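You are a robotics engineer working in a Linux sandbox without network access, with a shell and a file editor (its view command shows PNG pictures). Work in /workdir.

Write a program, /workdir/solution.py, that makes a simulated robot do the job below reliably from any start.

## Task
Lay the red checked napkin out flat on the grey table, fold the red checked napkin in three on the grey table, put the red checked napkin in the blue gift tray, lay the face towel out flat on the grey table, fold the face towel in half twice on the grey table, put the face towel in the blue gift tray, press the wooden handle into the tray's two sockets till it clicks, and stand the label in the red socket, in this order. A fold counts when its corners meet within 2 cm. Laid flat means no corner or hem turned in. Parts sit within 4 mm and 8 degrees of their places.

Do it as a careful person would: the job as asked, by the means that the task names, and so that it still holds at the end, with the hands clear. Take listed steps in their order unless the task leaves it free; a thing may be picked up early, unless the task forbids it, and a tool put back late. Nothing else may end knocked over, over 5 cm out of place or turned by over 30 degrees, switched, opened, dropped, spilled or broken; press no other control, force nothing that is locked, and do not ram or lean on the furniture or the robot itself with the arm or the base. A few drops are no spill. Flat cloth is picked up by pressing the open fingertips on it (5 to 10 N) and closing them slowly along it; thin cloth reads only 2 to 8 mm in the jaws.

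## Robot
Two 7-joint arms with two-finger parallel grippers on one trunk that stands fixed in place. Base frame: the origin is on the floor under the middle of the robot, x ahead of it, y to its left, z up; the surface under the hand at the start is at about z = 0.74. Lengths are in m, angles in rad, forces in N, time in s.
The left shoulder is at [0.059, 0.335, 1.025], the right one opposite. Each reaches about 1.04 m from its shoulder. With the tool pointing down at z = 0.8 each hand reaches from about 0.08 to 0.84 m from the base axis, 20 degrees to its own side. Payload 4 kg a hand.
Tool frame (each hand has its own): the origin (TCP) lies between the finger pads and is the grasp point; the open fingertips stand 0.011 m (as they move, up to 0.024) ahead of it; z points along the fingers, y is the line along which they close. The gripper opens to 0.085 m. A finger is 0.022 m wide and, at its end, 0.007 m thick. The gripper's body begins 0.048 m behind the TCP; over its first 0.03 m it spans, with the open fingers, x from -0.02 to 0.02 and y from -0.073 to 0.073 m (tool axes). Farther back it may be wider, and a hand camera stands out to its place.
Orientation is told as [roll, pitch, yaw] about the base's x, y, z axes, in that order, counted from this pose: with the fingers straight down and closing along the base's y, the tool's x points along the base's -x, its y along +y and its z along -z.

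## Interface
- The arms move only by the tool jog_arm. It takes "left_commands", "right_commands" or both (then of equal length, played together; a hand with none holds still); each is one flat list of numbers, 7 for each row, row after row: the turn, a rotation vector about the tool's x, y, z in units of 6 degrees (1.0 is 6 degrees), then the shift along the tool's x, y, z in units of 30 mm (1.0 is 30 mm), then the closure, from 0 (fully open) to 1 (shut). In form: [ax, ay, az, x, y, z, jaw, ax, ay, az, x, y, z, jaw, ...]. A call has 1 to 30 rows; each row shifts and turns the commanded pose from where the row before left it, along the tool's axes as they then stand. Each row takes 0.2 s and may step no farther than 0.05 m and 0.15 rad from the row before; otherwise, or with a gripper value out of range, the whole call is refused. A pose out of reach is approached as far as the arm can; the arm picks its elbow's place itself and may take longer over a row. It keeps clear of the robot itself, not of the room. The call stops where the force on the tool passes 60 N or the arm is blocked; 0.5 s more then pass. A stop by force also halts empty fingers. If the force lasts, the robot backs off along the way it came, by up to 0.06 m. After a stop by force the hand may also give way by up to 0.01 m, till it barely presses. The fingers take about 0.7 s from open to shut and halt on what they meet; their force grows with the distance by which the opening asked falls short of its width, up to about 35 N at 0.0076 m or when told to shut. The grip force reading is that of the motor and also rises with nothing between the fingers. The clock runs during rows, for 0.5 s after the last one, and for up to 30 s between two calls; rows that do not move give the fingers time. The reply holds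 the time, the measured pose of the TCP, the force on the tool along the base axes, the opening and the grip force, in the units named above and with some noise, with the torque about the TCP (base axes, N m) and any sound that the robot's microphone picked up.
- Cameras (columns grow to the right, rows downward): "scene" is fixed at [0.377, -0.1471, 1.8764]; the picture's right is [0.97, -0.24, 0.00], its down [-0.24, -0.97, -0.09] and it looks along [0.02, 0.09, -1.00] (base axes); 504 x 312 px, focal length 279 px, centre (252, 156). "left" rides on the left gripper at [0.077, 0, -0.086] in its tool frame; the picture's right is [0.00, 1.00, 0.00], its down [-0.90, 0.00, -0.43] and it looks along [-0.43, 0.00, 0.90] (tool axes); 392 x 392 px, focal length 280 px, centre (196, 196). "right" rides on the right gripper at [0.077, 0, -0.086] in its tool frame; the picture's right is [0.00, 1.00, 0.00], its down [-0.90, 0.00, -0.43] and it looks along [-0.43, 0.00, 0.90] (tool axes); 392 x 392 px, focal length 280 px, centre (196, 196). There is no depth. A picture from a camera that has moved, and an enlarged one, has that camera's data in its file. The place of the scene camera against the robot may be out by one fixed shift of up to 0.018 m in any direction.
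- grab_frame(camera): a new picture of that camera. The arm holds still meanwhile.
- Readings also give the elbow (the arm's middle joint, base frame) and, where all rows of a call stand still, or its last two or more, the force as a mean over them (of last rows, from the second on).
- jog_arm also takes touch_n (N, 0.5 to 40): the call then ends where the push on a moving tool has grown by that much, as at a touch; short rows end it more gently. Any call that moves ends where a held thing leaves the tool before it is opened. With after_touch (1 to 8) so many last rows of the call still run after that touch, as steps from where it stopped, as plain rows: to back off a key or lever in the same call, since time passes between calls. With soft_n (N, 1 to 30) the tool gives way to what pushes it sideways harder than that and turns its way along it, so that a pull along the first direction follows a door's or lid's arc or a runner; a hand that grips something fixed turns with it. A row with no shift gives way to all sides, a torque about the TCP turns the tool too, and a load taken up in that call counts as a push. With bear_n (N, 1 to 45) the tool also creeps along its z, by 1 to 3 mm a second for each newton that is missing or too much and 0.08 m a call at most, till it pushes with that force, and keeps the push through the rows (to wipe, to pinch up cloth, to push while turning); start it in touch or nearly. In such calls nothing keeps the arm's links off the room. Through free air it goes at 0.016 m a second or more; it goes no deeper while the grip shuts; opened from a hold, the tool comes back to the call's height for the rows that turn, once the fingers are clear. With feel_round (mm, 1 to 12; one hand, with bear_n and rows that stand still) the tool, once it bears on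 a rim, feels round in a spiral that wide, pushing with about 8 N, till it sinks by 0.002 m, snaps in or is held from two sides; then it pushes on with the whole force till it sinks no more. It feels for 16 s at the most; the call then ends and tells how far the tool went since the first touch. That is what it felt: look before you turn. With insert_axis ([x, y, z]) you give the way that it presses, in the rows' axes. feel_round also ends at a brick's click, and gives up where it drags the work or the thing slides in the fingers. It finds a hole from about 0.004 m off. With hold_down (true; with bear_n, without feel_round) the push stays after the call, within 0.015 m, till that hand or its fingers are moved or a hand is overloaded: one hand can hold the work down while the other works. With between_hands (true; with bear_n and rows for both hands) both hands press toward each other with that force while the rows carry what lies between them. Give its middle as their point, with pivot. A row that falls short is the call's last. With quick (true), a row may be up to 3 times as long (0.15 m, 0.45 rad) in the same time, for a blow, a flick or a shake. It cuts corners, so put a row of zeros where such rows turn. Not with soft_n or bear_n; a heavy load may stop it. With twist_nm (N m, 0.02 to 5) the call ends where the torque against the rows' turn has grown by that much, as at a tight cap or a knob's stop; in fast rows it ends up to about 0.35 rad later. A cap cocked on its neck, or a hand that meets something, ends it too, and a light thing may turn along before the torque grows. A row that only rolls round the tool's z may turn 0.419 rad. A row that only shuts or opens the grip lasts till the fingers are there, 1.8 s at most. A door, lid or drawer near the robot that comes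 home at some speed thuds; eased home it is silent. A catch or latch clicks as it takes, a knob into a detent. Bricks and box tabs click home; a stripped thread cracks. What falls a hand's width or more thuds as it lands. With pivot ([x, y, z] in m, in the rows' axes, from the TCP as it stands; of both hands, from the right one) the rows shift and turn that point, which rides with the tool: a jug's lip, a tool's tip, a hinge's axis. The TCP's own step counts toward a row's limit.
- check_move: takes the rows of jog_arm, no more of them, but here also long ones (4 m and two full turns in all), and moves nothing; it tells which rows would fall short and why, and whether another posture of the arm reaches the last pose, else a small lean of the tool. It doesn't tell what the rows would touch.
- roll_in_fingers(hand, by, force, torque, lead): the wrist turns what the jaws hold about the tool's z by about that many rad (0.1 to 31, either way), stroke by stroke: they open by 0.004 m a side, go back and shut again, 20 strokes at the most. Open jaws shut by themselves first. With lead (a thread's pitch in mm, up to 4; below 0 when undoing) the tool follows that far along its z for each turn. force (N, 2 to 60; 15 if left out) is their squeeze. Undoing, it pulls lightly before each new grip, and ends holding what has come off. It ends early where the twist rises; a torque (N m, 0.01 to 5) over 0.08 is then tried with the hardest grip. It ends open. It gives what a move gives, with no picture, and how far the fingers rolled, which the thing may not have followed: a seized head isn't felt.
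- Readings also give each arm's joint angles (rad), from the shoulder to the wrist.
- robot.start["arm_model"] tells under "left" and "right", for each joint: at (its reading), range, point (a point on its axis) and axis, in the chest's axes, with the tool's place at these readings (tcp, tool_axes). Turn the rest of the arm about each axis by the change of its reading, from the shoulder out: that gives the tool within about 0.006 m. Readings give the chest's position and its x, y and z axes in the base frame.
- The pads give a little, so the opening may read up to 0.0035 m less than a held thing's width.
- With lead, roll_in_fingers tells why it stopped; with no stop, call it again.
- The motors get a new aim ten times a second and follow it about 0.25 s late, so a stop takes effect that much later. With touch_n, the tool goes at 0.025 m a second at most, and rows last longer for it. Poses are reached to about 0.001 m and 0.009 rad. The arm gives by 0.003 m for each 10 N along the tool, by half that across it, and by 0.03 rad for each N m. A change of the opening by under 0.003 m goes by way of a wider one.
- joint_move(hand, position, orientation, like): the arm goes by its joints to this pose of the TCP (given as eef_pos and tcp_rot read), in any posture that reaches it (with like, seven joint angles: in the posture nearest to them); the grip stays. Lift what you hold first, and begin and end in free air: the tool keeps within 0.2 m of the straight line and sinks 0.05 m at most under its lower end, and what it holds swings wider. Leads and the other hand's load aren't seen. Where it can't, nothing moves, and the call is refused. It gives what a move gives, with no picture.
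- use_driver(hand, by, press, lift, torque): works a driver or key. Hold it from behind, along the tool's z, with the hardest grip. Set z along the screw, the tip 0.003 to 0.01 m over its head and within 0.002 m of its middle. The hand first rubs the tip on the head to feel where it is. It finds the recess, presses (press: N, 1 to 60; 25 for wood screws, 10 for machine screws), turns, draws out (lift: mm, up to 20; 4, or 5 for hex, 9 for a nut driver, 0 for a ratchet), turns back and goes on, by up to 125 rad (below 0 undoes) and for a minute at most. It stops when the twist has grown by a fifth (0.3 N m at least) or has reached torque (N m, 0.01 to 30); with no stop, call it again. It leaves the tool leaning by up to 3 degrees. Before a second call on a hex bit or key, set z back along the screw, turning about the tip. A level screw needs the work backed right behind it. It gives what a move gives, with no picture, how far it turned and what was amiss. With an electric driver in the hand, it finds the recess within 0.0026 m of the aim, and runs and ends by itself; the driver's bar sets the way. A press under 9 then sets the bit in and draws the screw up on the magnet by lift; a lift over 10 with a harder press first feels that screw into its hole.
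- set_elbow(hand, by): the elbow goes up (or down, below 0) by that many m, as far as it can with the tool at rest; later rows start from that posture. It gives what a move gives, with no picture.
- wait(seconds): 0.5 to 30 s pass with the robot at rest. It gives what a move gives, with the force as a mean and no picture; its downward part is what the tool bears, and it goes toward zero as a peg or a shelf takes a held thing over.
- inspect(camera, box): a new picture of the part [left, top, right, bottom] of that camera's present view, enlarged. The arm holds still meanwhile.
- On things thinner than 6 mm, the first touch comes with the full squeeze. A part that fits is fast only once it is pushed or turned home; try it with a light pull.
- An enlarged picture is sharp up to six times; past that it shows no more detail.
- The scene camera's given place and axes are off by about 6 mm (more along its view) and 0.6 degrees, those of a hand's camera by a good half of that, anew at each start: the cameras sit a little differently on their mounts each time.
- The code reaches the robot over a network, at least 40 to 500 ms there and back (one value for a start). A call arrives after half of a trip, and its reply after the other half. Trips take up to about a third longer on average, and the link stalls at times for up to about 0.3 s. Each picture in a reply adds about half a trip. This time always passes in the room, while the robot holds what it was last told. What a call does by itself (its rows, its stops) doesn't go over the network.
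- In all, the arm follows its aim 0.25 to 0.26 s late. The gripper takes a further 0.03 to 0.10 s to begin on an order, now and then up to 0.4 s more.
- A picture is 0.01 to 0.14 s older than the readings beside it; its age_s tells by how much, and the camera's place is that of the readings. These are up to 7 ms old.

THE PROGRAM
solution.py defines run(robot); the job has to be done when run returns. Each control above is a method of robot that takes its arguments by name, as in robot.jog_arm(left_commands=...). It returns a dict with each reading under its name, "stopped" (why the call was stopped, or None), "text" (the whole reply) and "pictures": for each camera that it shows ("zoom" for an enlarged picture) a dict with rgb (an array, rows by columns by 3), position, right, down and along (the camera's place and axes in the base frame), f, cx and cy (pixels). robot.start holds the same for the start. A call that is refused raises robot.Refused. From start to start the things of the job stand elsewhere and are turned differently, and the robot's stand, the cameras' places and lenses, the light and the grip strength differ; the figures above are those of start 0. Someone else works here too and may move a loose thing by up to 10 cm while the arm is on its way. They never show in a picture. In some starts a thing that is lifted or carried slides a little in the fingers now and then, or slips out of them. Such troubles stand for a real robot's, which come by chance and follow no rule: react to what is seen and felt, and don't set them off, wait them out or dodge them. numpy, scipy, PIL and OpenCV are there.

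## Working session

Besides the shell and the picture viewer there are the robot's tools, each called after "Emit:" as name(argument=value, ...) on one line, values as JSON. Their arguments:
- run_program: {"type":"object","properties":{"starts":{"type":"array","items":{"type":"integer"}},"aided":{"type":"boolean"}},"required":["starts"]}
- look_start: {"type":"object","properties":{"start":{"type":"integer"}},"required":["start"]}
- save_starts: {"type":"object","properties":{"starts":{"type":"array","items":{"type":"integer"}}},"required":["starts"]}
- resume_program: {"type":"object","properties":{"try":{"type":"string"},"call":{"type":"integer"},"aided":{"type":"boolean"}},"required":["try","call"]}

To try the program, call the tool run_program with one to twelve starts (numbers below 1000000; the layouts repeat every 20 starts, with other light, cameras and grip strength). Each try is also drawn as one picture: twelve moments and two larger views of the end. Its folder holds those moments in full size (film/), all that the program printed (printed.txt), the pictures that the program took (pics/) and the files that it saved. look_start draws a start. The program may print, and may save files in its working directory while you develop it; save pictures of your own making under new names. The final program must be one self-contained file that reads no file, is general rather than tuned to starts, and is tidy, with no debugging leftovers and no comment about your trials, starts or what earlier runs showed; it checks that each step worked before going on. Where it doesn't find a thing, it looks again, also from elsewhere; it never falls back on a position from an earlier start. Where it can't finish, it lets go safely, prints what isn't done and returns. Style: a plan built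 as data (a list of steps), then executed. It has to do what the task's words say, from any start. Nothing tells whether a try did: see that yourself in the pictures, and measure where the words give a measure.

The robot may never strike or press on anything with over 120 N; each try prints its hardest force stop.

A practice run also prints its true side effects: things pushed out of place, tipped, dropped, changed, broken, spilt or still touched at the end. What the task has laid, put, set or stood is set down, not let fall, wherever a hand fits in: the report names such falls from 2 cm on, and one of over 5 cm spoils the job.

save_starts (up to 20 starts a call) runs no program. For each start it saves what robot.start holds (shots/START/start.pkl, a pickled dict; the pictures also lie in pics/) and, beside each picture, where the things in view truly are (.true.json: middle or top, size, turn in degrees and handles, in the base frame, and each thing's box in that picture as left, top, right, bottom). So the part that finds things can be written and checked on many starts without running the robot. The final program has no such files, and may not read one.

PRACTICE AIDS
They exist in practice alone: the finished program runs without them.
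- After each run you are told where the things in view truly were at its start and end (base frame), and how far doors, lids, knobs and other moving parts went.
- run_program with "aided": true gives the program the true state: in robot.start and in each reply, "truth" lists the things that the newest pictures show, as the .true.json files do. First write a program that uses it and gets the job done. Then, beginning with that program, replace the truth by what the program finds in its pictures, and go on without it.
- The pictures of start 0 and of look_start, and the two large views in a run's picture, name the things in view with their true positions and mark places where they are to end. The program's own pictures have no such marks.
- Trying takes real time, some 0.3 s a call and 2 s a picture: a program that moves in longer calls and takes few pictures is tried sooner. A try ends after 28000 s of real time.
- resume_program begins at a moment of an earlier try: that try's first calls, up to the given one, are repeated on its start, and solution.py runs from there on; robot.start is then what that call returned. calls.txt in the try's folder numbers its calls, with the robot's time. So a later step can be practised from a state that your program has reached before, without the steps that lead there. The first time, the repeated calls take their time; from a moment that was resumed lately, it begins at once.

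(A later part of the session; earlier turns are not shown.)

```bash
cd /workdir; grep -h "straightened" runs/029_start*/log.txt | cut -c1-220 | head -50; grep -h "slid " runs/029_start*/log.txt | grep -v "open 0.01" | cut -c1-230 | head -60
```

```text
    3 straightened left t 3.5 p [0.419, 0.4, 1.08, 0.801, 0.101, -0.002] err [0.0, 0.0, 0.0, 0.0, 0.0, 0.0] F [-0.4, 0.0, -0.2] open 0.0851 q [-0.5, 0.2, -0.4, 1.5, 0.0, 1.5, 2.5]  
   14 straightened right t 19.6 p [0.42, -0.45, 1.08, -0.805, 0.098, -0.002] err [0.0, 0.0, 0.0, -0.0, 0.0, 0.0] F [0.2, 0.5, 0.5] open 0.0852 q [-0.6, 0.3, -0.4, 1.5, 0.0, 1.5, 2.6]  
  220 straightened left t 126.9 p [0.42, 0.4, 1.08, 0.803, 0.096, -0.002] err [0.0, 0.0, 0.0, 0.0, 0.0, 0.0] F [-0.9, -1.0, 0.1] open 0.0851 q [-0.6, 0.2, -0.4, 1.5, 0.0, 1.5, 2.5]  
  433 straightened right t 202.9 p [0.42, -0.45, 1.08, -0.8, 0.1, -0.002] err [0.0, 0.0, 0.0, 0.0, 0.0, 0.0] F [0.0, 0.2, 0.0] open 0.0852 q [-0.6, 0.3, -0.4, 1.5, 0.0, 1.5, 2.6]  
 3440 straightened right t 1210.5 p [0.42, -0.45, 1.08, -0.804, 0.094, 0.0] err [0.0, 0.0, 0.0, 0.0, 0.0, 0.0] F [-0.8, -0.4, -0.7] open 0.0853 q [-0.7, 0.3, -0.4, 1.5, 0.1, 1.5, 2.6]  
 3981 straightened right t 1383.4 p [0.42, -0.449, 1.08, -0.8, 0.098, 0.0] err [0.0, 0.0, 0.0, 0.0, 0.0, 0.0] F [0.2, -0.1, 0.9] open 0.085 q [-0.6, 0.3, -0.4, 1.5, 0.0, 1.5, 2.6]  
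 5723 straightened right t 2061.5 p [0.42, -0.45, 1.079, -0.798, 0.101, 0.004] err [0.0, 0.0, 0.0, 0.0, 0.0, 0.0] F [1.0, 0.4, 0.3] open 0.0281 q [-0.6, 0.3, -0.3, 1.5, 0.0, 1.5, 2.6]  
    3 straightened left t 3.1 p [0.42, 0.4, 1.08, 0.801, 0.097, 0.002] err [0.0, 0.0, 0.0, 0.0, 0.0, 0.0] F [0.6, 0.2, 0.6] open 0.0853 q [-0.5, 0.2, -0.4, 1.5, 0.0, 1.5, 2.5]  
    6 straightened right t 6.2 p [0.42, -0.45, 1.08, -0.798, 0.099, 0.003] err [0.0, 0.0, 0.0, 0.0, 0.0, 0.0] F [0.6, -0.3, -0.6] open 0.0852 q [-0.6, 0.3, -0.4, 1.5, 0.0, 1.5, 2.6]  
  202 straightened left t 108.7 p [0.42, 0.4, 1.08, 0.796, 0.101, -0.007] err [0.0, 0.0, 0.0, 0.0, 0.0, 0.0] F [-0.2, 0.4, -0.3] open 0.0853 q [-0.6, 0.2, -0.4, 1.5, 0.0, 1.5, 2.5]  
  393 straightened right t 183.1 p [0.42, -0.45, 1.08, -0.799, 0.103, 0.003] err [0.0, 0.0, 0.0, 0.0, 0.0, 0.0] F [-0.5, 0.5, -0.1] open 0.085 q [-0.6, 0.3, -0.4, 1.5, 0.0, 1.5, 2.6]  
 3379 straightened left t 1215.3 p [0.42, 0.4, 1.079, 0.799, 0.103, 0.0] err [0.0, 0.0, 0.0, -0.0, 0.0, 0.0] F [0.1, 0.3, -0.6] open 0.085 q [-0.5, 0.2, -0.4, 1.5, 0.0, 1.5, 2.5]  
    2 straightened left t 2.7 p [0.42, 0.4, 1.08, 0.797, 0.1, -0.004] err [0.0, 0.0, 0.0, 0.0, 0.0, 0.0] F [0.9, 0.0, -1.5] open 0.0852 q [-0.6, 0.2, -0.4, 1.5, 0.0, 1.5, 2.5]  
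    5 straightened right t 5.8 p [0.42, -0.45, 1.08, -0.801, 0.103, -0.002] err [0.0, 0.0, 0.0, 0.0, 0.0, 0.0] F [-0.1, -0.2, 0.2] open 0.0851 q [-0.7, 0.3, -0.4, 1.5, 0.0, 1.5, 2.6]  
  209 straightened left t 106.5 p [0.42, 0.399, 1.08, 0.803, 0.098, 0.002] err [0.0, 0.0, 0.0, 0.0, 0.0, 0.0] F [0.3, 0.9, 0.2] open 0.0852 q [-0.6, 0.2, -0.4, 1.5, 0.0, 1.5, 2.5]  
 1594 straightened right t 562.9 p [0.42, -0.45, 1.08, -0.804, 0.099, 0.0] err [0.0, 0.0, 0.0, 0.0, 0.0, 0.0] F [1.3, -0.3, -0.1] open 0.0852 q [-0.6, 0.3, -0.4, 1.5, 0.0, 1.5, 2.6]  
 2633 straightened left t 927.4 p [0.42, 0.4, 1.08, 0.798, 0.1, 0.002] err [0.0, 0.0, 0.0, 0.0, 0.0, 0.0] F [-0.4, -0.3, 0.1] open 0.0853 q [-0.5, 0.2, -0.3, 1.5, 0.0, 1.5, 2.5]  
 2712 straightened right t 986.7 p [0.42, -0.45, 1.08, -0.798, 0.098, -0.002] err [0.0, 0.0, 0.0, 0.0, 0.0, 0.0] F [-0.7, 0.0, 0.6] open 0.0847 q [-0.6, 0.3, -0.4, 1.5, 0.0, 1.5, 2.6]  
    3 straightened left t 2.7 p [0.42, 0.401, 1.08, 0.803, 0.101, -0.002] err [0.0, 0.0, 0.0, 0.0, 0.0, 0.0] F [0.7, 0.4, 0.6] open 0.0854 q [-0.5, 0.2, -0.4, 1.5, 0.0, 1.5, 2.5]  
    5 straightened right t 5.6 p [0.42, -0.45, 1.08, -0.799, 0.102, 0.002] err [0.0, 0.0, 0.0, 0.0, 0.0, 0.0] F [0.5, -0.1, -0.8] open 0.0851 q [-0.6, 0.3, -0.4, 1.5, 0.0, 1.5, 2.6]  
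  202 straightened left t 103.6 p [0.42, 0.4, 1.08, 0.801, 0.1, 0.0] err [0.0, 0.0, 0.0, 0.0, 0.0, 0.0] F [0.6, -0.2, 0.2] open 0.0854 q [-0.6, 0.2, -0.4, 1.5, 0.0, 1.5, 2.5]  
 2909 straightened left t 1088.7 p [0.42, 0.4, 1.08, 0.798, 0.101, -0.005] err [0.0, 0.0, 0.0, 0.0, 0.0, 0.0] F [0.0, -0.1, 0.5] open 0.085 q [-0.5, 0.2, -0.3, 1.5, 0.0, 1.5, 2.5]  
    3 straightened left t 2.9 p [0.42, 0.4, 1.08, 0.803, 0.102, 0.001] err [0.0, 0.0, 0.0, 0.0, 0.0, 0.0] F [-0.1, 0.2, 0.2] open 0.085 q [-0.6, 0.2, -0.4, 1.5, 0.0, 1.5, 2.5]  
    6 straightened right t 6.7 p [0.42, -0.45, 1.08, -0.803, 0.099, 0.0] err [0.0, 0.0, 0.0, 0.0, 0.0, 0.0] F [-0.3, -0.7, -0.5] open 0.0853 q [-0.6, 0.3, -0.4, 1.5, 0.0, 1.5, 2.6]  
  198 straightened left t 107.0 p [0.42, 0.4, 1.08, 0.801, 0.101, -0.004] err [0.0, 0.0, 0.0, 0.0, 0.0, 0.0] F [0.0, 0.2, -0.1] open 0.085 q [-0.6, 0.2, -0.4, 1.5, 0.0, 1.5, 2.5]  
  263 straightened right t 156.0 p [0.42, -0.45, 1.081, -0.799, 0.098, 0.002] err [0.0, 0.0, 0.0, 0.0, 0.0, 0.0] F [0.4, 0.7, -0.6] open 0.0278 q [-0.6, 0.2, -0.3, 1.5, 0.0, 1.5, 2.6]  
 2773 straightened left t 1052.6 p [0.42, 0.4, 1.08, 0.796, 0.099, 0.003] err [0.0, 0.0, 0.0, 0.0, 0.0, 0.0] F [-0.7, -0.2, -0.6] open 0.085 q [-0.5, 0.2, -0.3, 1.5, 0.0, 1.5, 2.5]  
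 2839 straightened right t 1113.4 p [0.42, -0.45, 1.08, -0.801, 0.101, 0.002] err [0.0, 0.0, 0.0, 0.0, 0.0, 0.0] F [-0.4, 0.6, -0.5] open 0.0853 q [-0.6, 0.3, -0.4, 1.5, 0.0, 1.5, 2.6]  
    3 straightened left t 2.9 p [0.419, 0.401, 1.08, 0.801, 0.103, -0.002] err [0.0, 0.0, 0.0, 0.0, 0.0, 0.0] F [0.3, -0.1, 0.2] open 0.0851 q [-0.5, 0.2, -0.4, 1.5, 0.0, 1.5, 2.5]  
    5 straightened right t 6.2 p [0.42, -0.451, 1.08, -0.801, 0.098, 0.005] err [0.0, 0.0, 0.0, 0.0, 0.0, 0.0] F [-0.3, -0.3, 0.3] open 0.0851 q [-0.6, 0.2, -0.4, 1.5, 0.0, 1.5, 2.6]  
  182 straightened left t 102.7 p [0.42, 0.4, 1.08, 0.801, 0.098, 0.002] err [0.0, 0.0, 0.0, 0.0, 0.0, 0.0] F [0.7, 0.2, -1.0] open 0.0851 q [-0.6, 0.2, -0.4, 1.5, 0.0, 1.5, 2.5]  
 2889 straightened left t 1031.2 p [0.42, 0.4, 1.08, 0.798, 0.096, 0.002] err [0.0, 0.0, 0.0, 0.0, 0.0, 0.0] F [0.5, 0.0, -0.2] open 0.0852 q [-0.5, 0.2, -0.4, 1.5, 0.0, 1.5, 2.5]  
    4 straightened left t 3.3 p [0.42, 0.4, 1.08, 0.801, 0.1, -0.002] err [0.0, 0.0, 0.0, 0.0, 0.0, 0.0] F [0.3, 0.0, -0.3] open 0.0855 q [-0.6, 0.2, -0.4, 1.5, 0.0, 1.5, 2.5]  
    7 straightened right t 6.7 p [0.42, -0.45, 1.08, -0.799, 0.099, 0.0] err [0.0, 0.0, 0.0, 0.0, 0.0, 0.0] F [0.1, -0.8, -0.4] open 0.0851 q [-0.6, 0.3, -0.4, 1.5, 0.0, 1.5, 2.6]  
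  200 straightened left t 104.1 p [0.42, 0.4, 1.08, 0.803, 0.101, 0.0] err [0.0, 0.0, 0.0, 0.0, 0.0, 0.0] F [0.5, 0.6, 0.3] open 0.0855 q [-0.6, 0.2, -0.4, 1.5, 0.0, 1.5, 2.5]  
 2228 straightened left t 792.6 p [0.42, 0.4, 1.081, 0.8, 0.099, -0.004] err [0.0, 0.0, 0.0, 0.0, 0.0, 0.0] F [-0.5, 0.0, -0.5] open 0.0852 q [-0.5, 0.2, -0.4, 1.5, 0.0, 1.5, 2.5]  
 2320 straightened right t 849.8 p [0.42, -0.45, 1.08, -0.801, 0.098, -0.003] err [0.0, 0.0, 0.0, 0.0, 0.0, 0.0] F [0.2, -1.4, -0.2] open 0.0851 q [-0.6, 0.3, -0.4, 1.5, 0.0, 1.5, 2.6]  
    3 straightened left t 3.0 p [0.419, 0.4, 1.08, 0.801, 0.096, -0.004] err [0.0, 0.0, 0.0, 0.0, 0.0, 0.0] F [-0.8, -0.3, -0.2] open 0.0852 q [-0.5, 0.2, -0.4, 1.5, 0.0, 1.5, 2.5]  
    6 straightened right t 6.0 p [0.42, -0.45, 1.08, -0.798, 0.1, 0.003] err [0.0, 0.0, 0.0, 0.0, 0.0, 0.0] F [-0.1, -0.7, -0.1] open 0.0853 q [-0.6, 0.3, -0.4, 1.5, 0.0, 1.5, 2.6]  
  217 straightened left t 113.6 p [0.42, 0.4, 1.08, 0.803, 0.099, -0.003] err [0.0, 0.0, 0.0, 0.0, 0.0, 0.0] F [-0.1, -0.6, -1.0] open 0.0852 q [-0.6, 0.2, -0.4, 1.5, 0.0, 1.5, 2.5]  
 2488 straightened right t 876.2 p [0.42, -0.45, 1.08, -0.803, 0.103, 0.002] err [0.0, 0.0, 0.0, 0.0, 0.0, 0.0] F [-0.7, 0.2, 0.1] open 0.0849 q [-0.6, 0.3, -0.4, 1.5, 0.0, 1.5, 2.6]  
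 2787 straightened left t 1011.7 p [0.42, 0.4, 1.08, 0.801, 0.101, 0.004] err [0.0, 0.0, 0.0, 0.0, 0.0, 0.0] F [0.4, 0.7, -0.4] open 0.0852 q [-0.5, 0.2, -0.4, 1.5, 0.0, 1.5, 2.5]  
    3 straightened left t 2.9 p [0.419, 0.4, 1.08, 0.799, 0.101, -0.003] err [0.0, 0.0, 0.0, -0.0, 0.0, 0.0] F [-0.4, 0.1, 0.2] open 0.085 q [-0.5, 0.2, -0.4, 1.5, 0.0, 1.5, 2.5]  
    6 straightened right t 6.4 p [0.42, -0.45, 1.081, -0.801, 0.1, 0.001] err [0.0, 0.0, 0.0, 0.0, 0.0, 0.0] F [0.7, -0.3, -0.5] open 0.0851 q [-0.6, 0.3, -0.4, 1.5, 0.0, 1.5, 2.6]  
  245 straightened left t 121.8 p [0.42, 0.4, 1.08, 0.801, 0.101, 0.002] err [0.0, 0.0, 0.0, 0.0, 0.0, 0.0] F [-0.8, -0.1, -0.2] open 0.085 q [-0.6, 0.2, -0.4, 1.5, 0.0, 1.5, 2.5]  
 1245 straightened left t 482.9 p [0.42, 0.4, 1.08, 0.805, 0.101, 0.0] err [0.0, 0.0, 0.0, 0.0, 0.0, 0.0] F [0.4, 0.4, -0.4] open 0.0852 q [-0.5, 0.2, -0.4, 1.5, 0.0, 1.5, 2.5]  
 1250 straightened right t 489.4 p [0.42, -0.45, 1.08, -0.799, 0.098, -0.002] err [0.0, 0.0, 0.0, 0.0, 0.0, 0.0] F [-0.7, -0.6, 0.4] open 0.0848 q [-0.6, 0.3, -0.4, 1.5, 0.0, 1.5, 2.6]  
 2106 straightened left t 757.2 p [0.42, 0.399, 1.08, 0.798, 0.099, -0.002] err [0.0, 0.0, 0.0, 0.0, 0.0, 0.0] F [0.3, -0.2, 0.2] open 0.0853 q [-0.5, 0.2, -0.4, 1.5, 0.0, 1.5, 2.5]  
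 2215 straightened right t 829.7 p [0.42, -0.45, 1.08, -0.795, 0.099, -0.002] err [0.0, 0.0, 0.0, 0.0, 0.0, 0.0] F [0.2, 1.1, -0.2] open 0.0854 q [-0.6, 0.3, -0.4, 1.5, 0.0, 1.5, 2.6]  
    3 straightened left t 2.5 p [0.42, 0.4, 1.08, 0.803, 0.101, 0.002] err [0.0, 0.0, 0.0, 0.0, 0.0, 0.0] F [-0.8, 0.4, -0.4] open 0.0852 q [-0.6, 0.2, -0.4, 1.5, 0.0, 1.5, 2.5]  
 3522 slid right t 1290.2 p [0.618, -0.068, 0.766, -1.319, -0.001, -0.002] err [1.1, 0.0, 1.1, 1.0, -1.0, -2.0] F [0.1, 1.0, -0.1] open 0.0502 q [0.1, 1.2, -0.9, 1.1, 0.9, 1.2, 0.9]  
 2726 slid right t 1001.2 p [0.656, -0.106, 0.766, -1.412, -0.001, 0.002] err [0.8, 0.5, 1.1, -7.5, -1.0, 2.0] F [-0.6, -0.7, 0.5] open 0.0503 q [0.3, 1.1, -0.3, 1.0, 0.3, 1.1, 1.2]  
 2977 slid right t 1158.9 p [0.718, -0.109, 0.767, -1.147, 0.0, 0.0] err [-1.1, 2.4, 2.0, 5.5, 0.0, 0.0] F [-0.2, 0.5, -0.4] open 0.0501 q [0.1, 1.3, -1.0, 0.6, 0.9, 1.4, 1.4]  
 2854 slid right t 1129.2 p [0.609, -0.082, 0.765, -1.978, -0.005, -0.003] err [-0.4, -0.2, -0.8, 4.6, -5.0, -3.0] F [-0.1, 0.5, 0.7] open 0.05 q [0.4, 1.0, -0.1, 1.2, 0.1, 1.0, 0.7]  
 2959 slid right t 1096.3 p [0.643, -0.072, 0.766, -1.606, 0.003, -0.002] err [-0.5, -0.8, 0.2, 5.8, 3.0, -2.0] F [-0.7, -0.9, 2.8] open 0.05 q [0.1, 1.2, -0.9, 1.0, 0.9, 1.2, 0.7]  
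 2337 slid right t 863.1 p [0.573, -0.118, 0.767, -1.506, 0.003, 0.0] err [-1.6, 0.6, 1.4, 2.1, 3.0, 0.0] F [-0.1, 0.1, 1.2] open 0.05 q [0.3, 0.9, -0.2, 1.4, 0.2, 0.8, 1.1]  
 2866 slid right t 1082.5 p [0.615, -0.107, 0.764, -1.66, -0.003, 0.002] err [-1.2, 0.1, -1.8, 2.7, -3.0, 2.0] F [0.5, -0.4, 0.9] open 0.05 q [0.2, 1.0, -0.3, 1.2, 0.3, 0.9, 0.9]  
 2233 slid right t 844.5 p [0.725, -0.111, 0.768, -1.611, 0.003, -0.004] err [1.7, -1.2, 2.2, -2.4, 3.0, -4.0] F [0.6, -0.7, 0.5] open 0.0499 q [0.3, 1.3, -0.2, 0.6, 0.2, 1.3, 1.1]  
 2369 slid right t 855.1 p [0.608, -0.095, 0.763, -1.735, -0.002, -0.002] err [-1.6, 0.6, -2.0, 3.4, -2.0, -2.0] F [0.6, 0.4, -1.1] open 0.0501 q [0.3, 1.0, -0.2, 1.2, 0.2, 0.9, 0.9]  
```

```bash
cd /workdir; sed -n 150,160p src/47_things.py; cat t28.py; cat summ.py; ls
```

```text
    def survey(self):
        self.worker.lane = self.find_tray().middle[1] + LANE_OFFSET
        self.find_caddy()
        self.mat_homes = self.find_mats()

    def slide_holder(self, holder, middle, angle):
        """Slides the holder over the table: by the legs of the handle while that stands in it, else by its body."""
        def drawn_back(p, by):
            return shifted(p, *(axes_of(p)[:, 2] * -by))

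        def carried(p, share):
import pickle,numpy as np,sys,re
from sol import *
from dv import sheet
run=sys.argv[1]; what=sys.argv[2]; ims=[];labs=[]
import glob
for d in sorted(glob.glob(f'runs/{run}_start*')):
    k=d.split('start')[1]
    if sys.argv[3:] and k not in sys.argv[3:]: continue
    L=open(d+'/log.txt').read().split('\n'); step=''
    for i,l in enumerate(L):
        if '#step' in l: step=l
        if '#top' in l and (('half again' in step or 'towel in the tray' in step) if what=='T' else ('three' in step or 'napkin in the tray' in step)) and ('(2, 2)' in L[i-1] or what!='T'):
            n=int(l.split()[-1]); tray='tray' in step
            z=(0.752+0.008*tray) if what=='T' else 0.745+0.003*tray
            v,r=load_view(f'{d}/v{n:03d}.pkl')
            c=v.on_level(np.array(v.rgb.shape[:2])/2,z)
            if what=='T':
                m=Map(v,z,(c[0]-0.09,c[0]+0.09),(c[1]-0.09,c[1]+0.09)); im=np.clip(m.rgb,0,255).astype(np.uint8)[::-1,::-1][:180,:180]
            else:
                a,b=(0.15,0.07) if tray else (0.07,0.15)
                m=Map(v,z,(c[0]-a,c[0]+a),(c[1]-b,c[1]+b)); im=np.clip(m.rgb,0,255).astype(np.uint8)[::-1,::-1]
                if tray: im=np.rot90(im,1)
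                im=im[:140,:300]
            g=cv2.resize(np.ascontiguousarray(im),None,fx=2,fy=2,interpolation=cv2.INTER_CUBIC)
            for j in range(0,600,40): cv2.line(g,(j,0),(j,6),(255,0,0)); cv2.line(g,(0,j),(6,j),(255,0,0))
            ims.append(g); labs.append(f'{k}/{n} '+('tray' if tray else 'table'))
            if what=='T':
                for e in L[i+1:i+3]:
                    if '#stack' in e:
                        ims.append(cv2.resize(load_view(f'{d}/v{int(e.split()[-1]):03d}.pkl')[0].rgb.astype(np.uint8),(360,360))); labs.append('')
sheet(ims,cols=4 if what=='T' else 3,labels=labs)
import sys,re,glob
for d in sorted(glob.glob(f'runs/{sys.argv[1]}_start*'),key=lambda d:int(d.split('start')[1])):
    if sys.argv[2:] and d.split('start')[1] not in sys.argv[2:]: continue
    out=[]
    for l in open(d+'/log.txt'):
        m=re.match(r'\s*\d+ (lifted|hang|down|probed) (l|r).*open ([0-9.]*)',l)
        if m:
            if m[1] in('lifted','probed') or float(m[3])<0.0007: out.append(m[1][0].replace('l','')+m[2]+'%.0f'%(float(m[3])*1e4))
        elif 'STOP' in l: out.append('SLIP' if 'held thing' in l else 'REACH' if 'out of reach' in l else 'STOP')
        elif ' area ' in l: out.append('A%.0f |'%(float(l.split()[2])*1e4))
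        elif ' slid l' in l: out.append('slide')
        elif l[6:].startswith('fold'): out.append('FOLD')
        elif l[6:].startswith('probe '): out.append(l[12:].strip().replace(' ',''))
        elif l[6:].startswith('#'): out.append(l[6:].strip())
    print(d.split('start')[1],' '.join(out))
__pycache__
body.py
body_mock.py
body_unfold.py
build.sh
calib.pkl
dv.py
ed.py
fv.py
grid.py
lib0.py
lv.py
mock.py
mont.py
old
p1.py
p2.py
pics
q0.txt
queue.txt
runs
seq.py
shots
sol.py
solution.py
src
start0
stat1.py
stat2.py
stat3.py
stat4.py
summ.py
t1.py
t10.py
t11.py
t12.py
t13.py
t14.py
t15.py
t16.py
t17.py
t2.py
t20.py
t21.py
t22.py
t23.py
t24.py
t25.py
t26.py
t27.py
t28.py
t29.py
t3.py
t4.py
t5.py
t6.py
t7.py
t8.py
t9.py
tmp
```

```bash
cd /workdir; for k in 120 121 122 125 127 130 131 132 134 136 137 104; do echo == $k; grep -hE " (gripped|slid) (left|right)" runs/029_start$k/log.txt | awk '{ if ($0 ~ /open 0.01[0-9]* q/ && $0 ~ /0\.79/) print }' | sed -E 's/p \[/p[/; s/ +/ /g' | cut -c1-200; done
```

```text
== 120
 241 gripped left t 136.9 p[0.596, 0.018, 0.793, 0.258, -0.778, -0.002] err [0.1, 1.6, -1.6, 7.2, 2.0, -2.0] F [1.3, -1.7, 1.0] open 0.014 q [0.6, 1.0, -0.4, 1.7, 1.6, 1.0, 0.8] 
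 241 gripped right t 136.9 p[0.65, -0.197, 0.793, 0.258, -0.775, -0.01] err [-0.8, 1.3, -1.7, 7.2, 5.0, -10.0] F [-1.4, 1.8, 0.0] open 0.0138 q [-0.5, 1.3, -1.2, 2.0, 2.4, 1.0, 1.5] 
 252 slid left t 140.8 p[0.765, -0.023, 0.793, 0.0, -0.78, 0.002] err [0.1, 0.9, -1.9, -0.0, 0.0, 2.0] F [-2.6, -2.4, 5.8] open 0.014 q [0.4, 1.1, -0.4, 1.2, 1.6, 0.7, 1.4] 
 252 slid right t 140.8 p[0.765, -0.245, 0.793, 0.009, -0.771, -0.009] err [-0.0, 0.5, -2.2, 9.0, 9.0, -9.0] F [0.2, 2.8, 0.0] open 0.0138 q [-0.4, 1.3, -1.1, 1.7, 2.2, 1.0, 1.6] 
 3283 gripped left t 1134.6 p[0.763, -0.023, 0.793, -0.007, -0.782, 0.002] err [-1.6, -1.0, -2.3, -7.6, -2.0, 2.0] F [0.7, -3.2, 0.6] open 0.0139 q [0.7, 1.1, 0.1, 1.3, 1.1, 0.4, 1.5] 
 3283 gripped right t 1134.6 p[0.762, -0.244, 0.79, 0.001, -0.773, 0.0] err [-2.6, -1.2, -4.5, 0.4, 7.0, 0.0] F [-0.2, 3.4, 0.7] open 0.014 q [-0.3, 1.1, -0.8, 1.7, 2.2, 0.7, 1.3] 
 3289 slid left t 1138.4 p[0.608, -0.025, 0.793, 0.002, -0.78, -0.003] err [-1.5, -0.5, -1.7, 2.0, 0.0, -3.0] F [1.5, -4.2, 1.0] open 0.0139 q [1.2, 1.0, 0.7, 1.7, 1.3, 0.1, 0.8] 
 3289 slid right t 1138.4 p[0.608, -0.246, 0.792, 0.005, -0.775, -0.002] err [-2.1, -0.6, -2.9, 5.0, 5.0, -2.0] F [-1.2, 4.5, -1.0] open 0.014 q [-0.4, 1.0, -0.9, 2.2, 2.4, 1.0, 0.9] 
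== 121
 247 gripped left t 133.8 p[0.641, -0.022, 0.796, 0.164, -0.782, 0.003] err [-0.8, -1.1, 0.6, -2.3, -2.0, 3.0] F [-0.1, -2.6, -0.7] open 0.0154 q [0.6, 1.0, -0.4, 1.5, 1.6, 0.9, 1.0] 
 247 gripped right t 133.8 p[0.678, -0.239, 0.796, 0.178, -0.78, -0.01] err [0.4, 0.3, 0.8, 11.7, 0.0, -10.0] F [0.0, 0.9, -0.2] open 0.016 q [-0.5, 1.2, -1.0, 2.0, 2.4, 0.8, 1.3] 
 255 slid left t 137.7 p[0.765, -0.026, 0.796, -0.007, -0.777, 0.014] err [0.0, -0.8, 0.9, -7.0, 3.0, 14.0] F [-0.1, 2.4, -0.6] open 0.0151 q [0.4, 1.1, -0.4, 1.2, 1.6, 0.7, 1.4] 
 255 slid right t 137.7 p[0.765, -0.246, 0.796, 0.012, -0.784, -0.009] err [0.2, 0.2, 0.8, 12.0, -4.0, -9.0] F [-0.5, -0.7, 3.1] open 0.016 q [-0.4, 1.2, -1.0, 1.7, 2.2, 0.8, 1.4] 
 2501 gripped right t 840.9 p[0.762, -0.246, 0.795, 0.004, -0.777, -0.01] err [-1.8, 0.0, -0.1, 8.5, 3.0, -10.0] F [-0.7, 2.9, 1.0] open 0.0156 q [-0.3, 1.1, -0.8, 1.7, 2.2, 0.7, 1.3] 
 2511 slid left t 844.6 p[0.609, -0.025, 0.79, -0.03, -0.768, 0.042] err [-1.2, 0.1, -4.7, -30.0, 12.0, 42.0] F [0.6, -3.5, -1.4] open 0.0135 q [1.3, 1.0, 0.7, 1.7, 0.4, 0.1, 1.7] 
 2512 slid right t 844.6 p[0.608, -0.246, 0.794, 0.007, -0.78, -0.007] err [-1.7, -0.0, -1.3, 7.0, 0.0, -7.0] F [-0.4, 4.2, 4.0] open 0.0156 q [-0.4, 1.1, -0.9, 2.2, 2.4, 1.1, 0.9] 
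== 122
 241 gripped left t 130.4 p[0.684, -0.033, 0.795, 0.412, -0.78, 0.007] err [0.2, -0.6, 0.0, -6.3, 0.0, 7.0] F [1.3, -1.4, 0.3] open 0.015 q [0.7, 1.1, -0.4, 1.1, 1.3, 1.1, 1.1] 
 241 gripped right t 130.4 p[0.774, -0.234, 0.795, 0.421, -0.778, -0.005] err [0.2, 0.5, -0.4, 2.7, 2.0, -5.0] F [-1.2, 1.4, 0.2] open 0.0151 q [-0.1, 0.9, -0.2, 1.6, 0.9, -0.2, 2.6] 
 248 slid left t 133.4 p[0.764, -0.025, 0.795, -0.005, -0.777, 0.009] err [-1.4, -0.6, 0.0, -5.0, 3.0, 9.0] F [-0.1, -2.8, -0.8] open 0.0149 q [0.5, 1.1, -0.4, 1.2, 1.5, 0.7, 1.4] 
 248 slid right t 133.4 p[0.766, -0.245, 0.795, 0.007, -0.78, -0.012] err [1.0, -0.0, 0.1, 7.0, 0.0, -12.0] F [-0.4, 2.7, 0.2] open 0.0149 q [0.4, 0.9, 0.3, 1.7, 0.3, -0.2, 2.5] 
 2831 gripped right t 1022.3 p[0.764, -0.246, 0.794, 0.019, -0.779, -0.012] err [-1.2, -2.1, -0.8, 6.7, 1.0, -12.0] F [-0.6, 1.9, 0.3] open 0.0145 q [-0.3, 1.1, -0.8, 1.7, 2.2, 0.7, 1.4] 
 2838 slid left t 1025.9 p[0.607, -0.025, 0.79, -0.007, -0.773, 0.003] err [-3.4, -0.9, -5.1, -7.0, 7.0, 3.0] F [0.8, -4.4, 1.5] open 0.0139 q [1.2, 1.0, 0.7, 1.7, 1.1, 0.0, 1.1] 
 2838 slid right t 1025.9 p[0.61, -0.246, 0.796, 0.012, -0.778, -0.014] err [-0.5, -0.8, 0.7, 12.0, 2.0, -14.0] F [-0.5, 3.2, -2.4] open 0.0145 q [-0.4, 1.1, -0.9, 2.2, 2.4, 1.1, 1.0] 
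== 125
 239 gripped left t 137.4 p[0.643, -0.002, 0.793, -0.414, -0.775, 0.009] err [-1.0, 0.2, -1.6, -2.2, 5.0, 9.0] F [0.0, -0.3, 0.0] open 0.0143 q [0.2, 1.0, -0.6, 1.8, 2.3, 0.6, 1.0] 
 239 gripped right t 137.4 p[0.554, -0.204, 0.795, -0.398, -0.777, -0.012] err [-1.2, 0.6, 0.2, 13.8, 3.0, -12.0] F [0.3, 0.2, 0.0] open 0.0151 q [0.4, 0.8, -0.3, 2.1, 1.9, 0.9, 0.4] 
 249 slid left t 142.2 p[0.764, -0.024, 0.793, -0.005, -0.777, 0.009] err [-0.9, 1.2, -1.7, -5.0, 3.0, 9.0] F [-1.7, 3.4, 4.4] open 0.0143 q [0.4, 1.1, -0.5, 1.2, 1.6, 0.7, 1.4] 
 249 slid right t 142.2 p[0.763, -0.245, 0.794, 0.011, -0.78, -0.012] err [-1.8, 1.3, -0.5, 11.0, 0.0, -12.0] F [0.0, -2.2, -0.2] open 0.0147 q [0.0, 0.9, -0.2, 1.7, 2.3, 0.4, 0.8] 
 2649 gripped right t 954.9 p[0.762, -0.245, 0.793, -0.008, -0.778, 0.002] err [-1.2, -0.6, -2.2, -5.4, 2.0, 2.0] F [0.5, 2.1, -0.7] open 0.0145 q [-0.3, 1.1, -0.8, 1.7, 2.2, 0.7, 1.3] 
 2656 slid right t 958.6 p[0.608, -0.246, 0.793, -0.002, -0.784, 0.001] err [-1.8, 0.2, -1.7, -2.0, -4.0, 1.0] F [1.8, 3.1, 0.2] open 0.0145 q [-0.4, 1.1, -0.9, 2.2, 2.4, 1.1, 0.9] 
== 127
 223 gripped left t 129.8 p[0.647, 0.016, 0.796, -0.045, -0.782, 0.007] err [-0.6, -0.1, 0.6, -4.0, -2.0, 7.0] F [-0.4, 3.1, 1.1] open 0.0159 q [0.5, 0.9, -0.3, 1.7, 1.9, 0.7, 0.8] 
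 223 gripped right t 129.8 p[0.636, -0.205, 0.793, -0.036, -0.775, -0.009] err [-2.6, 0.4, -1.7, 5.0, 5.0, -9.0] F [0.2, -2.6, 0.1] open 0.0149 q [-0.0, 0.9, -0.5, 2.1, 2.3, 0.8, 0.7] 
 229 slid left t 133.0 p[0.765, -0.026, 0.796, -0.012, -0.779, 0.014] err [0.3, 0.4, 0.7, -12.0, 1.0, 14.0] F [0.1, 2.9, -0.3] open 0.0152 q [0.5, 1.1, -0.3, 1.2, 1.5, 0.6, 1.4] 
 229 slid right t 133.0 p[0.763, -0.246, 0.793, 0.005, -0.771, -0.01] err [-1.7, 1.4, -1.7, 5.0, 9.0, -10.0] F [-1.4, -2.5, 1.4] open 0.0149 q [-0.1, 1.0, -0.4, 1.7, 2.2, 0.4, 1.0] 
 2789 gripped right t 956.8 p[0.764, -0.246, 0.793, 0.007, -0.773, -0.009] err [-0.3, -0.4, -1.7, 6.9, 7.0, -9.0] F [-0.9, 3.0, 1.1] open 0.0151 q [-0.3, 1.1, -0.8, 1.7, 2.1, 0.7, 1.3] 
 2795 slid right t 960.4 p[0.609, -0.247, 0.793, 0.007, -0.779, -0.01] err [-1.2, 0.2, -1.7, 7.0, 1.0, -10.0] F [-0.6, 3.5, 2.4] open 0.0151 q [-0.4, 1.1, -0.9, 2.2, 2.4, 1.0, 0.9] 
== 130
 237 gripped left t 129.2 p[0.569, -0.032, 0.795, 0.059, -0.78, 0.002] err [0.3, -0.0, 0.4, -3.7, 0.0, 2.0] F [0.3, -1.1, 2.3] open 0.0156 q [0.6, 1.0, -0.5, 1.7, 1.7, 0.9, 0.8] 
 237 gripped right t 129.2 p[0.582, -0.253, 0.794, 0.074, -0.778, -0.019] err [-0.1, 0.2, -0.6, 11.3, 2.0, -19.0] F [0.6, 1.1, -0.4] open 0.015 q [-0.4, 1.0, -0.9, 2.3, 2.5, 1.0, 0.9] 
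 246 slid left t 133.5 p[0.765, -0.026, 0.796, -0.003, -0.782, 0.003] err [0.1, 0.2, 1.1, -3.0, -2.0, 3.0] F [-0.7, 0.0, 1.0] open 0.0154 q [0.4, 1.1, -0.4, 1.2, 1.6, 0.7, 1.4] 
 246 slid right t 133.5 p[0.764, -0.246, 0.795, 0.012, -0.775, -0.021] err [-1.1, 0.7, -0.2, 12.0, 5.0, -21.0] F [0.5, 0.3, 0.3] open 0.0149 q [-0.3, 1.1, -0.8, 1.7, 2.1, 0.7, 1.3] 
 2103 gripped right t 717.1 p[0.763, -0.247, 0.793, -0.01, -0.775, 0.014] err [-0.4, 0.6, -1.7, -9.2, 5.0, 14.0] F [0.3, 1.2, 1.8] open 0.0147 q [-0.3, 1.2, -0.9, 1.7, 2.2, 0.8, 1.4] 
 2112 slid right t 720.7 p[0.609, -0.246, 0.793, -0.012, -0.778, 0.016] err [-0.7, 1.0, -2.0, -12.0, 2.0, 16.0] F [0.2, 3.2, 3.3] open 0.0147 q [-0.4, 1.1, -1.0, 2.2, 2.4, 1.1, 1.0] 
== 131
 258 gripped left t 141.2 p[0.622, -0.021, 0.794, -0.103, -0.778, 0.01] err [-1.9, -0.0, -1.4, -11.1, 2.0, 10.0] F [0.0, -1.7, 0.7] open 0.0144 q [0.5, 1.0, -0.4, 1.7, 1.9, 0.8, 0.9] 
 258 gripped right t 141.2 p[0.603, -0.24, 0.794, -0.08, -0.773, -0.014] err [-0.7, 0.1, -1.3, 11.9, 7.0, -14.0] F [0.6, 3.2, -0.7] open 0.0147 q [-0.2, 0.9, -0.7, 2.2, 2.3, 1.0, 0.7] 
 267 slid left t 145.0 p[0.763, -0.024, 0.793, -0.014, -0.775, 0.016] err [-1.8, 0.1, -1.6, -14.0, 5.0, 16.0] F [-1.4, -3.3, 0.3] open 0.0144 q [0.4, 1.1, -0.4, 1.2, 1.6, 0.7, 1.4] 
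 267 slid right t 145.0 p[0.765, -0.245, 0.793, 0.007, -0.775, -0.01] err [-0.2, 0.1, -2.2, 7.0, 5.0, -10.0] F [0.4, 2.6, -0.7] open 0.0147 q [-0.2, 1.0, -0.5, 1.7, 2.2, 0.5, 1.1] 
 2656 gripped left t 928.3 p[0.761, -0.024, 0.79, -0.001, -0.768, 0.012] err [-3.0, -0.6, -5.5, -5.6, 12.0, 12.0] F [-0.7, -2.9, -0.6] open 0.0137 q [0.7, 1.1, 0.2, 1.2, 0.9, 0.4, 1.6] 
 2656 gripped right t 928.3 p[0.763, -0.245, 0.791, 0.009, -0.773, -0.004] err [-2.0, -0.4, -4.3, 4.4, 7.0, -4.0] F [1.0, 2.9, 0.4] open 0.0143 q [-0.1, 1.0, -0.5, 1.7, 2.2, 0.5, 1.0] 
 2665 slid left t 932.0 p[0.607, -0.025, 0.792, -0.002, -0.766, 0.01] err [-2.9, -0.9, -3.5, -2.0, 14.0, 10.0] F [-0.3, -4.3, -0.6] open 0.0137 q [1.2, 1.0, 0.7, 1.7, 0.9, 0.1, 1.3] 
 2665 slid right t 932.0 p[0.609, -0.246, 0.793, 0.009, -0.779, -0.001] err [-1.3, -1.1, -1.9, 9.0, 1.0, -1.0] F [0.1, 4.5, -0.1] open 0.0143 q [-0.2, 0.9, -0.6, 2.2, 2.5, 0.9, 0.7] 
== 132
 287 gripped left t 149.9 p[0.727, -0.023, 0.796, -0.04, -0.784, 0.009] err [0.9, 0.3, 1.0, -2.2, -4.0, 9.0] F [-0.2, 0.9, 1.4] open 0.0152 q [0.5, 1.0, -0.3, 1.4, 1.7, 0.6, 1.2] 
 287 gripped right t 149.9 p[0.718, -0.244, 0.793, -0.021, -0.777, -0.021] err [-0.4, 0.2, -2.1, 16.8, 3.0, -21.0] F [-0.2, -0.5, 0.2] open 0.0143 q [-0.1, 1.0, -0.6, 1.8, 2.3, 0.6, 1.0] 
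 291 slid left t 151.7 p[0.765, -0.025, 0.796, -0.004, -0.786, 0.007] err [0.4, 0.9, 1.1, -4.0, -6.0, 7.0] F [-1.2, 2.7, 2.1] open 0.0152 q [0.5, 1.1, -0.4, 1.2, 1.5, 0.7, 1.4] 
 291 slid right t 151.7 p[0.765, -0.246, 0.793, 0.017, -0.782, -0.028] err [-0.3, 0.9, -1.8, 17.0, -2.0, -28.0] F [0.5, -1.9, -0.5] open 0.0136 q [-0.1, 1.0, -0.5, 1.7, 2.2, 0.5, 1.1] 
 1988 gripped left t 681.7 p[0.761, -0.028, 0.79, -0.016, -0.777, 0.017] err [-2.7, -2.7, -4.5, -16.0, 3.0, 17.0] F [0.6, -0.5, 1.5] open 0.0142 q [0.7, 1.1, 0.1, 1.2, 1.1, 0.4, 1.5] 
 1988 gripped right t 681.7 p[0.761, -0.249, 0.793, 0.002, -0.777, -0.004] err [-2.5, -2.6, -2.2, 2.0, 3.0, -4.0] F [0.0, 1.3, 0.1] open 0.0148 q [-0.3, 1.1, -0.8, 1.7, 2.2, 0.7, 1.3] 
 1995 slid left t 685.4 p[0.607, -0.027, 0.792, -0.019, -0.775, 0.019] err [-3.3, -1.6, -3.5, -19.0, 5.0, 19.0] F [-0.8, -2.9, 1.0] open 0.0142 q [1.2, 1.0, 0.5, 1.7, 1.4, 0.2, 0.9] 
 1995 slid right t 685.4 p[0.607, -0.248, 0.793, -0.002, -0.778, -0.002] err [-3.0, -1.4, -1.8, -2.0, 2.0, -2.0] F [0.7, 3.1, 0.7] open 0.0148 q [-0.4, 1.1, -0.9, 2.2, 2.4, 1.1, 0.9] 
== 134
 191 gripped left t 123.6 p[0.709, -0.007, 0.793, 0.171, -0.773, 0.01] err [-1.0, 0.1, -1.6, -7.8, 7.0, 10.0] F [2.0, -2.4, 0.5] open 0.0148 q [0.5, 1.1, -0.3, 1.3, 1.5, 0.8, 1.2] 
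 191 gripped right t 123.6 p[0.75, -0.224, 0.794, 0.187, -0.778, -0.009] err [0.4, 0.8, -0.6, 8.2, 2.0, -9.0] F [-1.1, 1.8, -0.1] open 0.0152 q [0.4, 0.9, 0.4, 1.8, 0.7, -0.4, 2.3] 
 196 slid left t 125.6 p[0.763, -0.024, 0.794, -0.009, -0.773, 0.012] err [-1.7, -0.5, -1.3, -9.0, 7.0, 12.0] F [0.1, -0.8, -0.7] open 0.0148 q [0.5, 1.1, -0.4, 1.2, 1.5, 0.7, 1.4] 
 196 slid right t 125.6 p[0.767, -0.245, 0.795, 0.012, -0.778, -0.012] err [1.8, 0.1, -0.2, 12.0, 2.0, -12.0] F [-0.3, 0.3, 0.0] open 0.0152 q [0.5, 0.9, 0.5, 1.7, 0.6, -0.3, 2.2] 
 4250 gripped right t 1451.0 p[0.765, -0.243, 0.791, 0.019, -0.77, -0.01] err [-0.6, -0.0, -4.0, 8.6, 10.0, -10.0] F [-0.7, 2.7, 1.6] open 0.0148 q [-0.3, 1.1, -0.8, 1.7, 2.1, 0.7, 1.3] 
 4255 slid right t 1454.7 p[0.609, -0.243, 0.792, 0.012, -0.771, -0.01] err [-1.0, 1.9, -2.5, 12.0, 9.0, -10.0] F [-0.6, 6.5, 1.5] open 0.0148 q [-0.3, 1.0, -0.9, 2.2, 2.4, 1.0, 0.9] 
== 136
 272 gripped left t 156.2 p[0.568, -0.008, 0.794, -0.164, -0.777, 0.014] err [-1.6, -0.9, -0.9, -10.5, 3.0, 14.0] F [0.5, -0.9, -0.6] open 0.0147 q [0.6, 0.9, -0.3, 1.9, 2.1, 0.7, 0.7] 
 272 gripped right t 156.2 p[0.536, -0.226, 0.795, -0.145, -0.78, -0.007] err [0.1, -0.6, -0.3, 8.5, 0.0, -7.0] F [0.9, 2.1, -0.8] open 0.0147 q [0.0, 0.9, -0.6, 2.3, 2.3, 1.1, 0.4] 
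 281 slid left t 161.2 p[0.764, -0.024, 0.794, -0.014, -0.777, 0.017] err [-1.5, -0.4, -1.0, -14.0, 3.0, 17.0] F [0.4, -3.1, -0.5] open 0.0144 q [0.5, 1.1, -0.3, 1.2, 1.5, 0.6, 1.4] 
 281 slid right t 161.2 p[0.765, -0.245, 0.795, 0.005, -0.778, -0.01] err [-0.3, -0.1, -0.1, 5.0, 2.0, -10.0] F [-0.1, 2.0, 0.2] open 0.0147 q [-0.1, 1.0, -0.4, 1.7, 2.2, 0.4, 1.0] 
 2245 gripped left t 774.9 p[0.762, -0.024, 0.794, -0.023, -0.778, 0.035] err [-1.5, 1.2, -0.8, -23.0, 2.0, 35.0] F [0.9, -0.5, -0.8] open 0.0144 q [0.5, 1.1, -0.4, 1.2, 1.5, 0.7, 1.4] 
 2245 gripped right t 774.9 p[0.762, -0.245, 0.796, 0.004, -0.784, -0.004] err [-0.8, 0.8, 0.5, 4.0, -4.0, -4.0] F [-1.0, -0.7, 3.7] open 0.0158 q [-0.3, 1.1, -0.8, 1.7, 2.2, 0.7, 1.3] 
 2270 slid left t 780.0 p[0.569, -0.008, 0.794, -0.169, -0.778, 0.031] err [-0.9, -0.2, -0.6, -15.5, 2.0, 31.0] F [-0.7, -0.4, -1.9] open 0.0144 q [0.5, 0.9, -0.4, 1.9, 2.0, 0.8, 0.7] 
 2270 slid right t 780.0 p[0.536, -0.226, 0.796, -0.154, -0.786, -0.002] err [0.2, -0.3, 0.6, -0.5, -6.0, -2.0] F [0.5, -0.2, 2.5] open 0.0158 q [-0.1, 1.0, -0.9, 2.3, 2.2, 1.3, 0.6] 
== 137
 284 gripped left t 145.5 p[0.622, -0.01, 0.795, -0.162, -0.771, 0.0] err [-2.0, 0.2, -0.3, 5.6, 9.0, 0.0] F [0.5, 0.0, 2.5] open 0.0148 q [0.6, 0.9, -0.2, 1.8, 2.0, 0.5, 0.7] 
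 284 gripped right t 145.5 p[0.587, -0.228, 0.793, -0.152, -0.775, -0.026] err [-0.6, -0.2, -1.9, 15.6, 5.0, -26.0] F [0.3, 0.6, 0.6] open 0.014 q [-0.0, 0.9, -0.6, 2.2, 2.2, 1.0, 0.6] 
 292 slid left t 149.5 p[0.762, -0.025, 0.794, -0.002, -0.775, 0.0] err [-2.7, -0.6, -0.9, -2.0, 5.0, 0.0] F [0.3, -0.5, 2.2] open 0.0148 q [0.6, 1.1, -0.2, 1.2, 1.4, 0.5, 1.4] 
 292 slid right t 149.5 p[0.765, -0.246, 0.792, 0.014, -0.775, -0.023] err [-0.3, -0.8, -2.9, 14.0, 5.0, -23.0] F [-0.4, 0.8, -1.0] open 0.0142 q [-0.1, 1.0, -0.5, 1.7, 2.2, 0.5, 1.1] 
 2168 gripped right t 728.1 p[0.762, -0.248, 0.791, 0.002, -0.775, -0.005] err [-2.4, -2.7, -3.6, -2.0, 5.0, -5.0] F [0.0, 2.1, 1.2] open 0.0144 q [-0.1, 1.0, -0.5, 1.7, 2.2, 0.5, 1.0] 
 2174 slid left t 731.7 p[0.606, -0.026, 0.79, -0.009, -0.77, 0.003] err [-3.5, -1.9, -5.3, -9.0, 10.0, 3.0] F [-0.2, -2.1, 1.4] open 0.0141 q [0.6, 0.9, -0.3, 1.7, 1.8, 0.7, 0.8] 
 2174 slid right t 731.7 p[0.608, -0.247, 0.792, 0.0, -0.777, -0.007] err [-2.2, -1.9, -2.8, -0.0, 3.0, -7.0] F [-0.4, 2.6, 0.0] open 0.0144 q [-0.2, 0.9, -0.6, 2.2, 2.5, 0.9, 0.7] 
== 104
 261 gripped left t 156.1 p[0.598, -0.016, 0.795, 0.237, -0.775, 0.012] err [-1.4, 0.1, 0.1, -5.0, 5.0, 12.0] F [-1.2, 3.1, 0.4] open 0.0154 q [0.6, 1.0, -0.4, 1.6, 1.5, 1.0, 0.9] 
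 261 gripped right t 156.1 p[0.652, -0.23, 0.796, 0.248, -0.778, -0.007] err [-0.3, 1.2, 0.5, 6.0, 2.0, -7.0] F [0.6, -3.1, -0.6] open 0.0154 q [-0.6, 1.3, -1.2, 2.1, 2.4, 1.0, 1.5] 
 269 slid left t 160.0 p[0.763, -0.026, 0.795, -0.009, -0.78, 0.014] err [-2.0, 0.1, 0.2, -9.0, 0.0, 14.0] F [-1.6, 3.0, 2.6] open 0.0146 q [0.4, 1.1, -0.4, 1.2, 1.6, 0.7, 1.4] 
 269 slid right t 160.0 p[0.764, -0.246, 0.796, 0.014, -0.778, -0.014] err [-1.1, 0.8, 0.6, 14.0, 2.0, -14.0] F [-0.3, -3.3, 0.3] open 0.0147 q [-0.4, 1.3, -1.2, 1.7, 2.2, 1.0, 1.6] 
 5684 gripped right t 2042.8 p[0.761, -0.246, 0.791, -0.002, -0.779, -0.004] err [-2.4, 1.0, -4.0, 3.8, 1.0, -4.0] F [-0.1, 2.6, 2.5] open 0.0142 q [-0.2, 1.0, -0.6, 1.7, 2.2, 0.5, 1.1] 
 5699 slid left t 2046.8 p[0.596, -0.016, 0.792, 0.227, -0.773, 0.028] err [-3.2, 1.0, -3.5, -15.0, 7.0, 28.0] F [1.0, -2.5, -1.8] open 0.0142 q [1.0, 1.0, 0.3, 1.6, 1.1, 0.6, 1.0] 
 5699 slid right t 2046.8 p[0.649, -0.23, 0.792, 0.241, -0.78, 0.004] err [-3.0, 1.0, -2.5, -1.0, 0.0, 4.0] F [-2.3, 2.0, 2.2] open 0.0142 q [-0.4, 1.0, -0.7, 2.1, 2.6, 0.6, 1.0] 
```

```bash
cd /workdir; grep -n -B6 -A12 "fold the face towel in half" runs/029_start136/log.txt | cut -c1-260 | head -60; grep -h "cmp trimm" runs/029_start136/log.txt; grep -h "block" runs/029_start136/log.txt | head
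```

```text
212- 2139 stretched 0.1958 0.2049
213- 2145 hang left t 721.1 p [0.49, -0.023, 1.102, 1.573, 0.08, 0.005] err [0.2, 1.4, 0.6, 2.2, -17.6, 5.0] F [-0.2, -0.2, -0.6] open 0.0039 q [0.5, 0.6, -0.4, 0.9, 0.2, 1.6, 0.8]  
214- 2145 hang right t 721.1 p [0.49, -0.227, 1.1, -1.578, 0.082, -0.007] err [0.0, -0.8, -1.0, -7.2, -15.6, -7.0] F [-0.1, -0.4, -0.3] open 0.0028 q [-0.5, 0.5, -1.1, 1.3, 0.4, 1.6, 1.0]  
215- 2181 down left t 730.1 p [0.662, -0.02, 0.774, 1.573, 0.086, -0.002] err [-0.1, 5.1, 0.3, 2.2, -11.6, -2.0] F [0.4, -2.8, 0.4] open 0.0039 q [0.4, 1.2, -0.4, 0.7, 0.3, 1.2, 1.0]  
216- 2181 down right t 730.1 p [0.661, -0.23, 0.772, -1.576, 0.088, -0.002] err [-1.0, -3.6, -1.3, -5.2, -9.6, -2.0] F [0.4, 3.8, 0.0] open 0.0028 q [-0.2, 1.1, -0.7, 1.2, 0.7, 1.1, 1.0]  
217- 2206 area 0.0767 len [0.2766, 0.2792, 0.2727, 0.2762] fault [0.0023, 0.004, 0.004, 0.0031] mid [0.5532, -0.1322] True
218: 2206 #step 743 fold the face towel in half
219- 2207 #failed the face towel is not to be pinched with all its layers
220- 2209 #step 746 lay the face towel out flat
221: 2209 #step 746 fold the face towel in half
222- 2209 #failed the face towel is not to be pinched with all its layers
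223- 2211 #step 748 lay the face towel out flat
224: 2211 #step 748 fold the face towel in half
225- 2211 #failed the face towel is not to be pinched with all its layers
226- 2214 #step 751 lay the face towel out flat
227: 2214 #step 751 fold the face towel in half
228- 2214 #failed the face towel is not to be pinched with all its layers
229- 2216 #step 753 lay the face towel out flat
230: 2216 #step 753 fold the face towel in half
231- 2216 #failed the face towel is not to be pinched with all its layers
232- 2218 #step 755 lay the face towel out flat
233: 2218 #step 755 fold the face towel in half
234- 2218 #failed the face towel is not to be pinched with all its layers
235- 2220 #step 757 lay the face towel out flat
236: 2220 #step 757 fold the face towel in half
237- 2220 #failed the face towel is not to be pinched with all its layers
238- 2223 #step 759 lay the face towel out flat
239: 2223 #step 759 fold the face towel in half
240- 2223 #failed the face towel is not to be pinched with all its layers
241- 2225 #step 762 slide the holder back to its place
242- 2231 block [0.7632, -0.1112] -90.0 0.311 0.0488
243- 2231 cmp trimmings holder [0.7632, -0.1112] no truth
244- 2245 gripped left t 774.9 p [0.762, -0.024, 0.794, -0.023, -0.778, 0.035] err [-1.5, 1.2, -0.8, -23.0, 2.0, 35.0] F [0.9, -0.5, -0.8] open 0.0144 q [0.5, 1.1, -0.4, 1.2, 1.5, 0.7, 1.4]  
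245- 2245 gripped right t 774.9 p [0.762, -0.245, 0.796, 0.004, -0.784, -0.004] err [-0.8, 0.8, 0.5, 4.0, -4.0, -4.0] F [-1.0, -0.7, 3.7] open 0.0158 q [-0.3, 1.1, -0.8, 1.7, 2.2, 0.7, 1.3]  
246- 2270 slid left t 780.0 p [0.569, -0.008, 0.794, -0.169, -0.778, 0.031] err [-0.9, -0.2, -0.6, -15.5, 2.0, 31.0] F [-0.7, -0.4, -1.9] open 0.0144 q [0.5, 0.9, -0.4, 1.9, 2.0, 0.8, 0.7]  
247- 2270 slid right t 780.0 p [0.536, -0.226, 0.796, -0.154, -0.786, -0.002] err [0.2, -0.3, 0.6, -0.5, -6.0, -2.0] F [0.5, -0.2, 2.5] open 0.0158 q [-0.1, 1.0, -0.9, 2.3, 2.2, 1.3, 0.6]  
248- 2282 block [0.5626, -0.0939] -98.1863 0.3121 0.0519
249- 2282 cmp trimmings holder [0.5612, -0.0936] no truth
250- 2282 #step 788 slide the mats back to their places
251- 2287 cmp woven table mat [0.4114, 0.1935] no truth
  263 cmp trimmings holder [0.5567, -0.0928] no truth
  293 cmp trimmings holder [0.7636, -0.1114] no truth
 2231 cmp trimmings holder [0.7632, -0.1112] no truth
 2282 cmp trimmings holder [0.5612, -0.0936] no truth
  243 block [0.5001, -0.4156] 179.568 0.3536 0.1939
  253 block [0.8394, 0.3942] -86.0414 0.1973 0.0986
  263 block [0.5567, -0.0928] -98.7976 0.3106 0.0489
  293 block [0.7636, -0.1114] -90.0004 0.311 0.049
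 1230 block [0.5, -0.4151] 179.7729 0.353 0.1948
 1382 block [0.4981, -0.407] 178.0724 0.3533 0.1964
 2231 block [0.7632, -0.1112] -90.0 0.311 0.0488
 2282 block [0.5626, -0.0939] -98.1863 0.3121 0.0519
```

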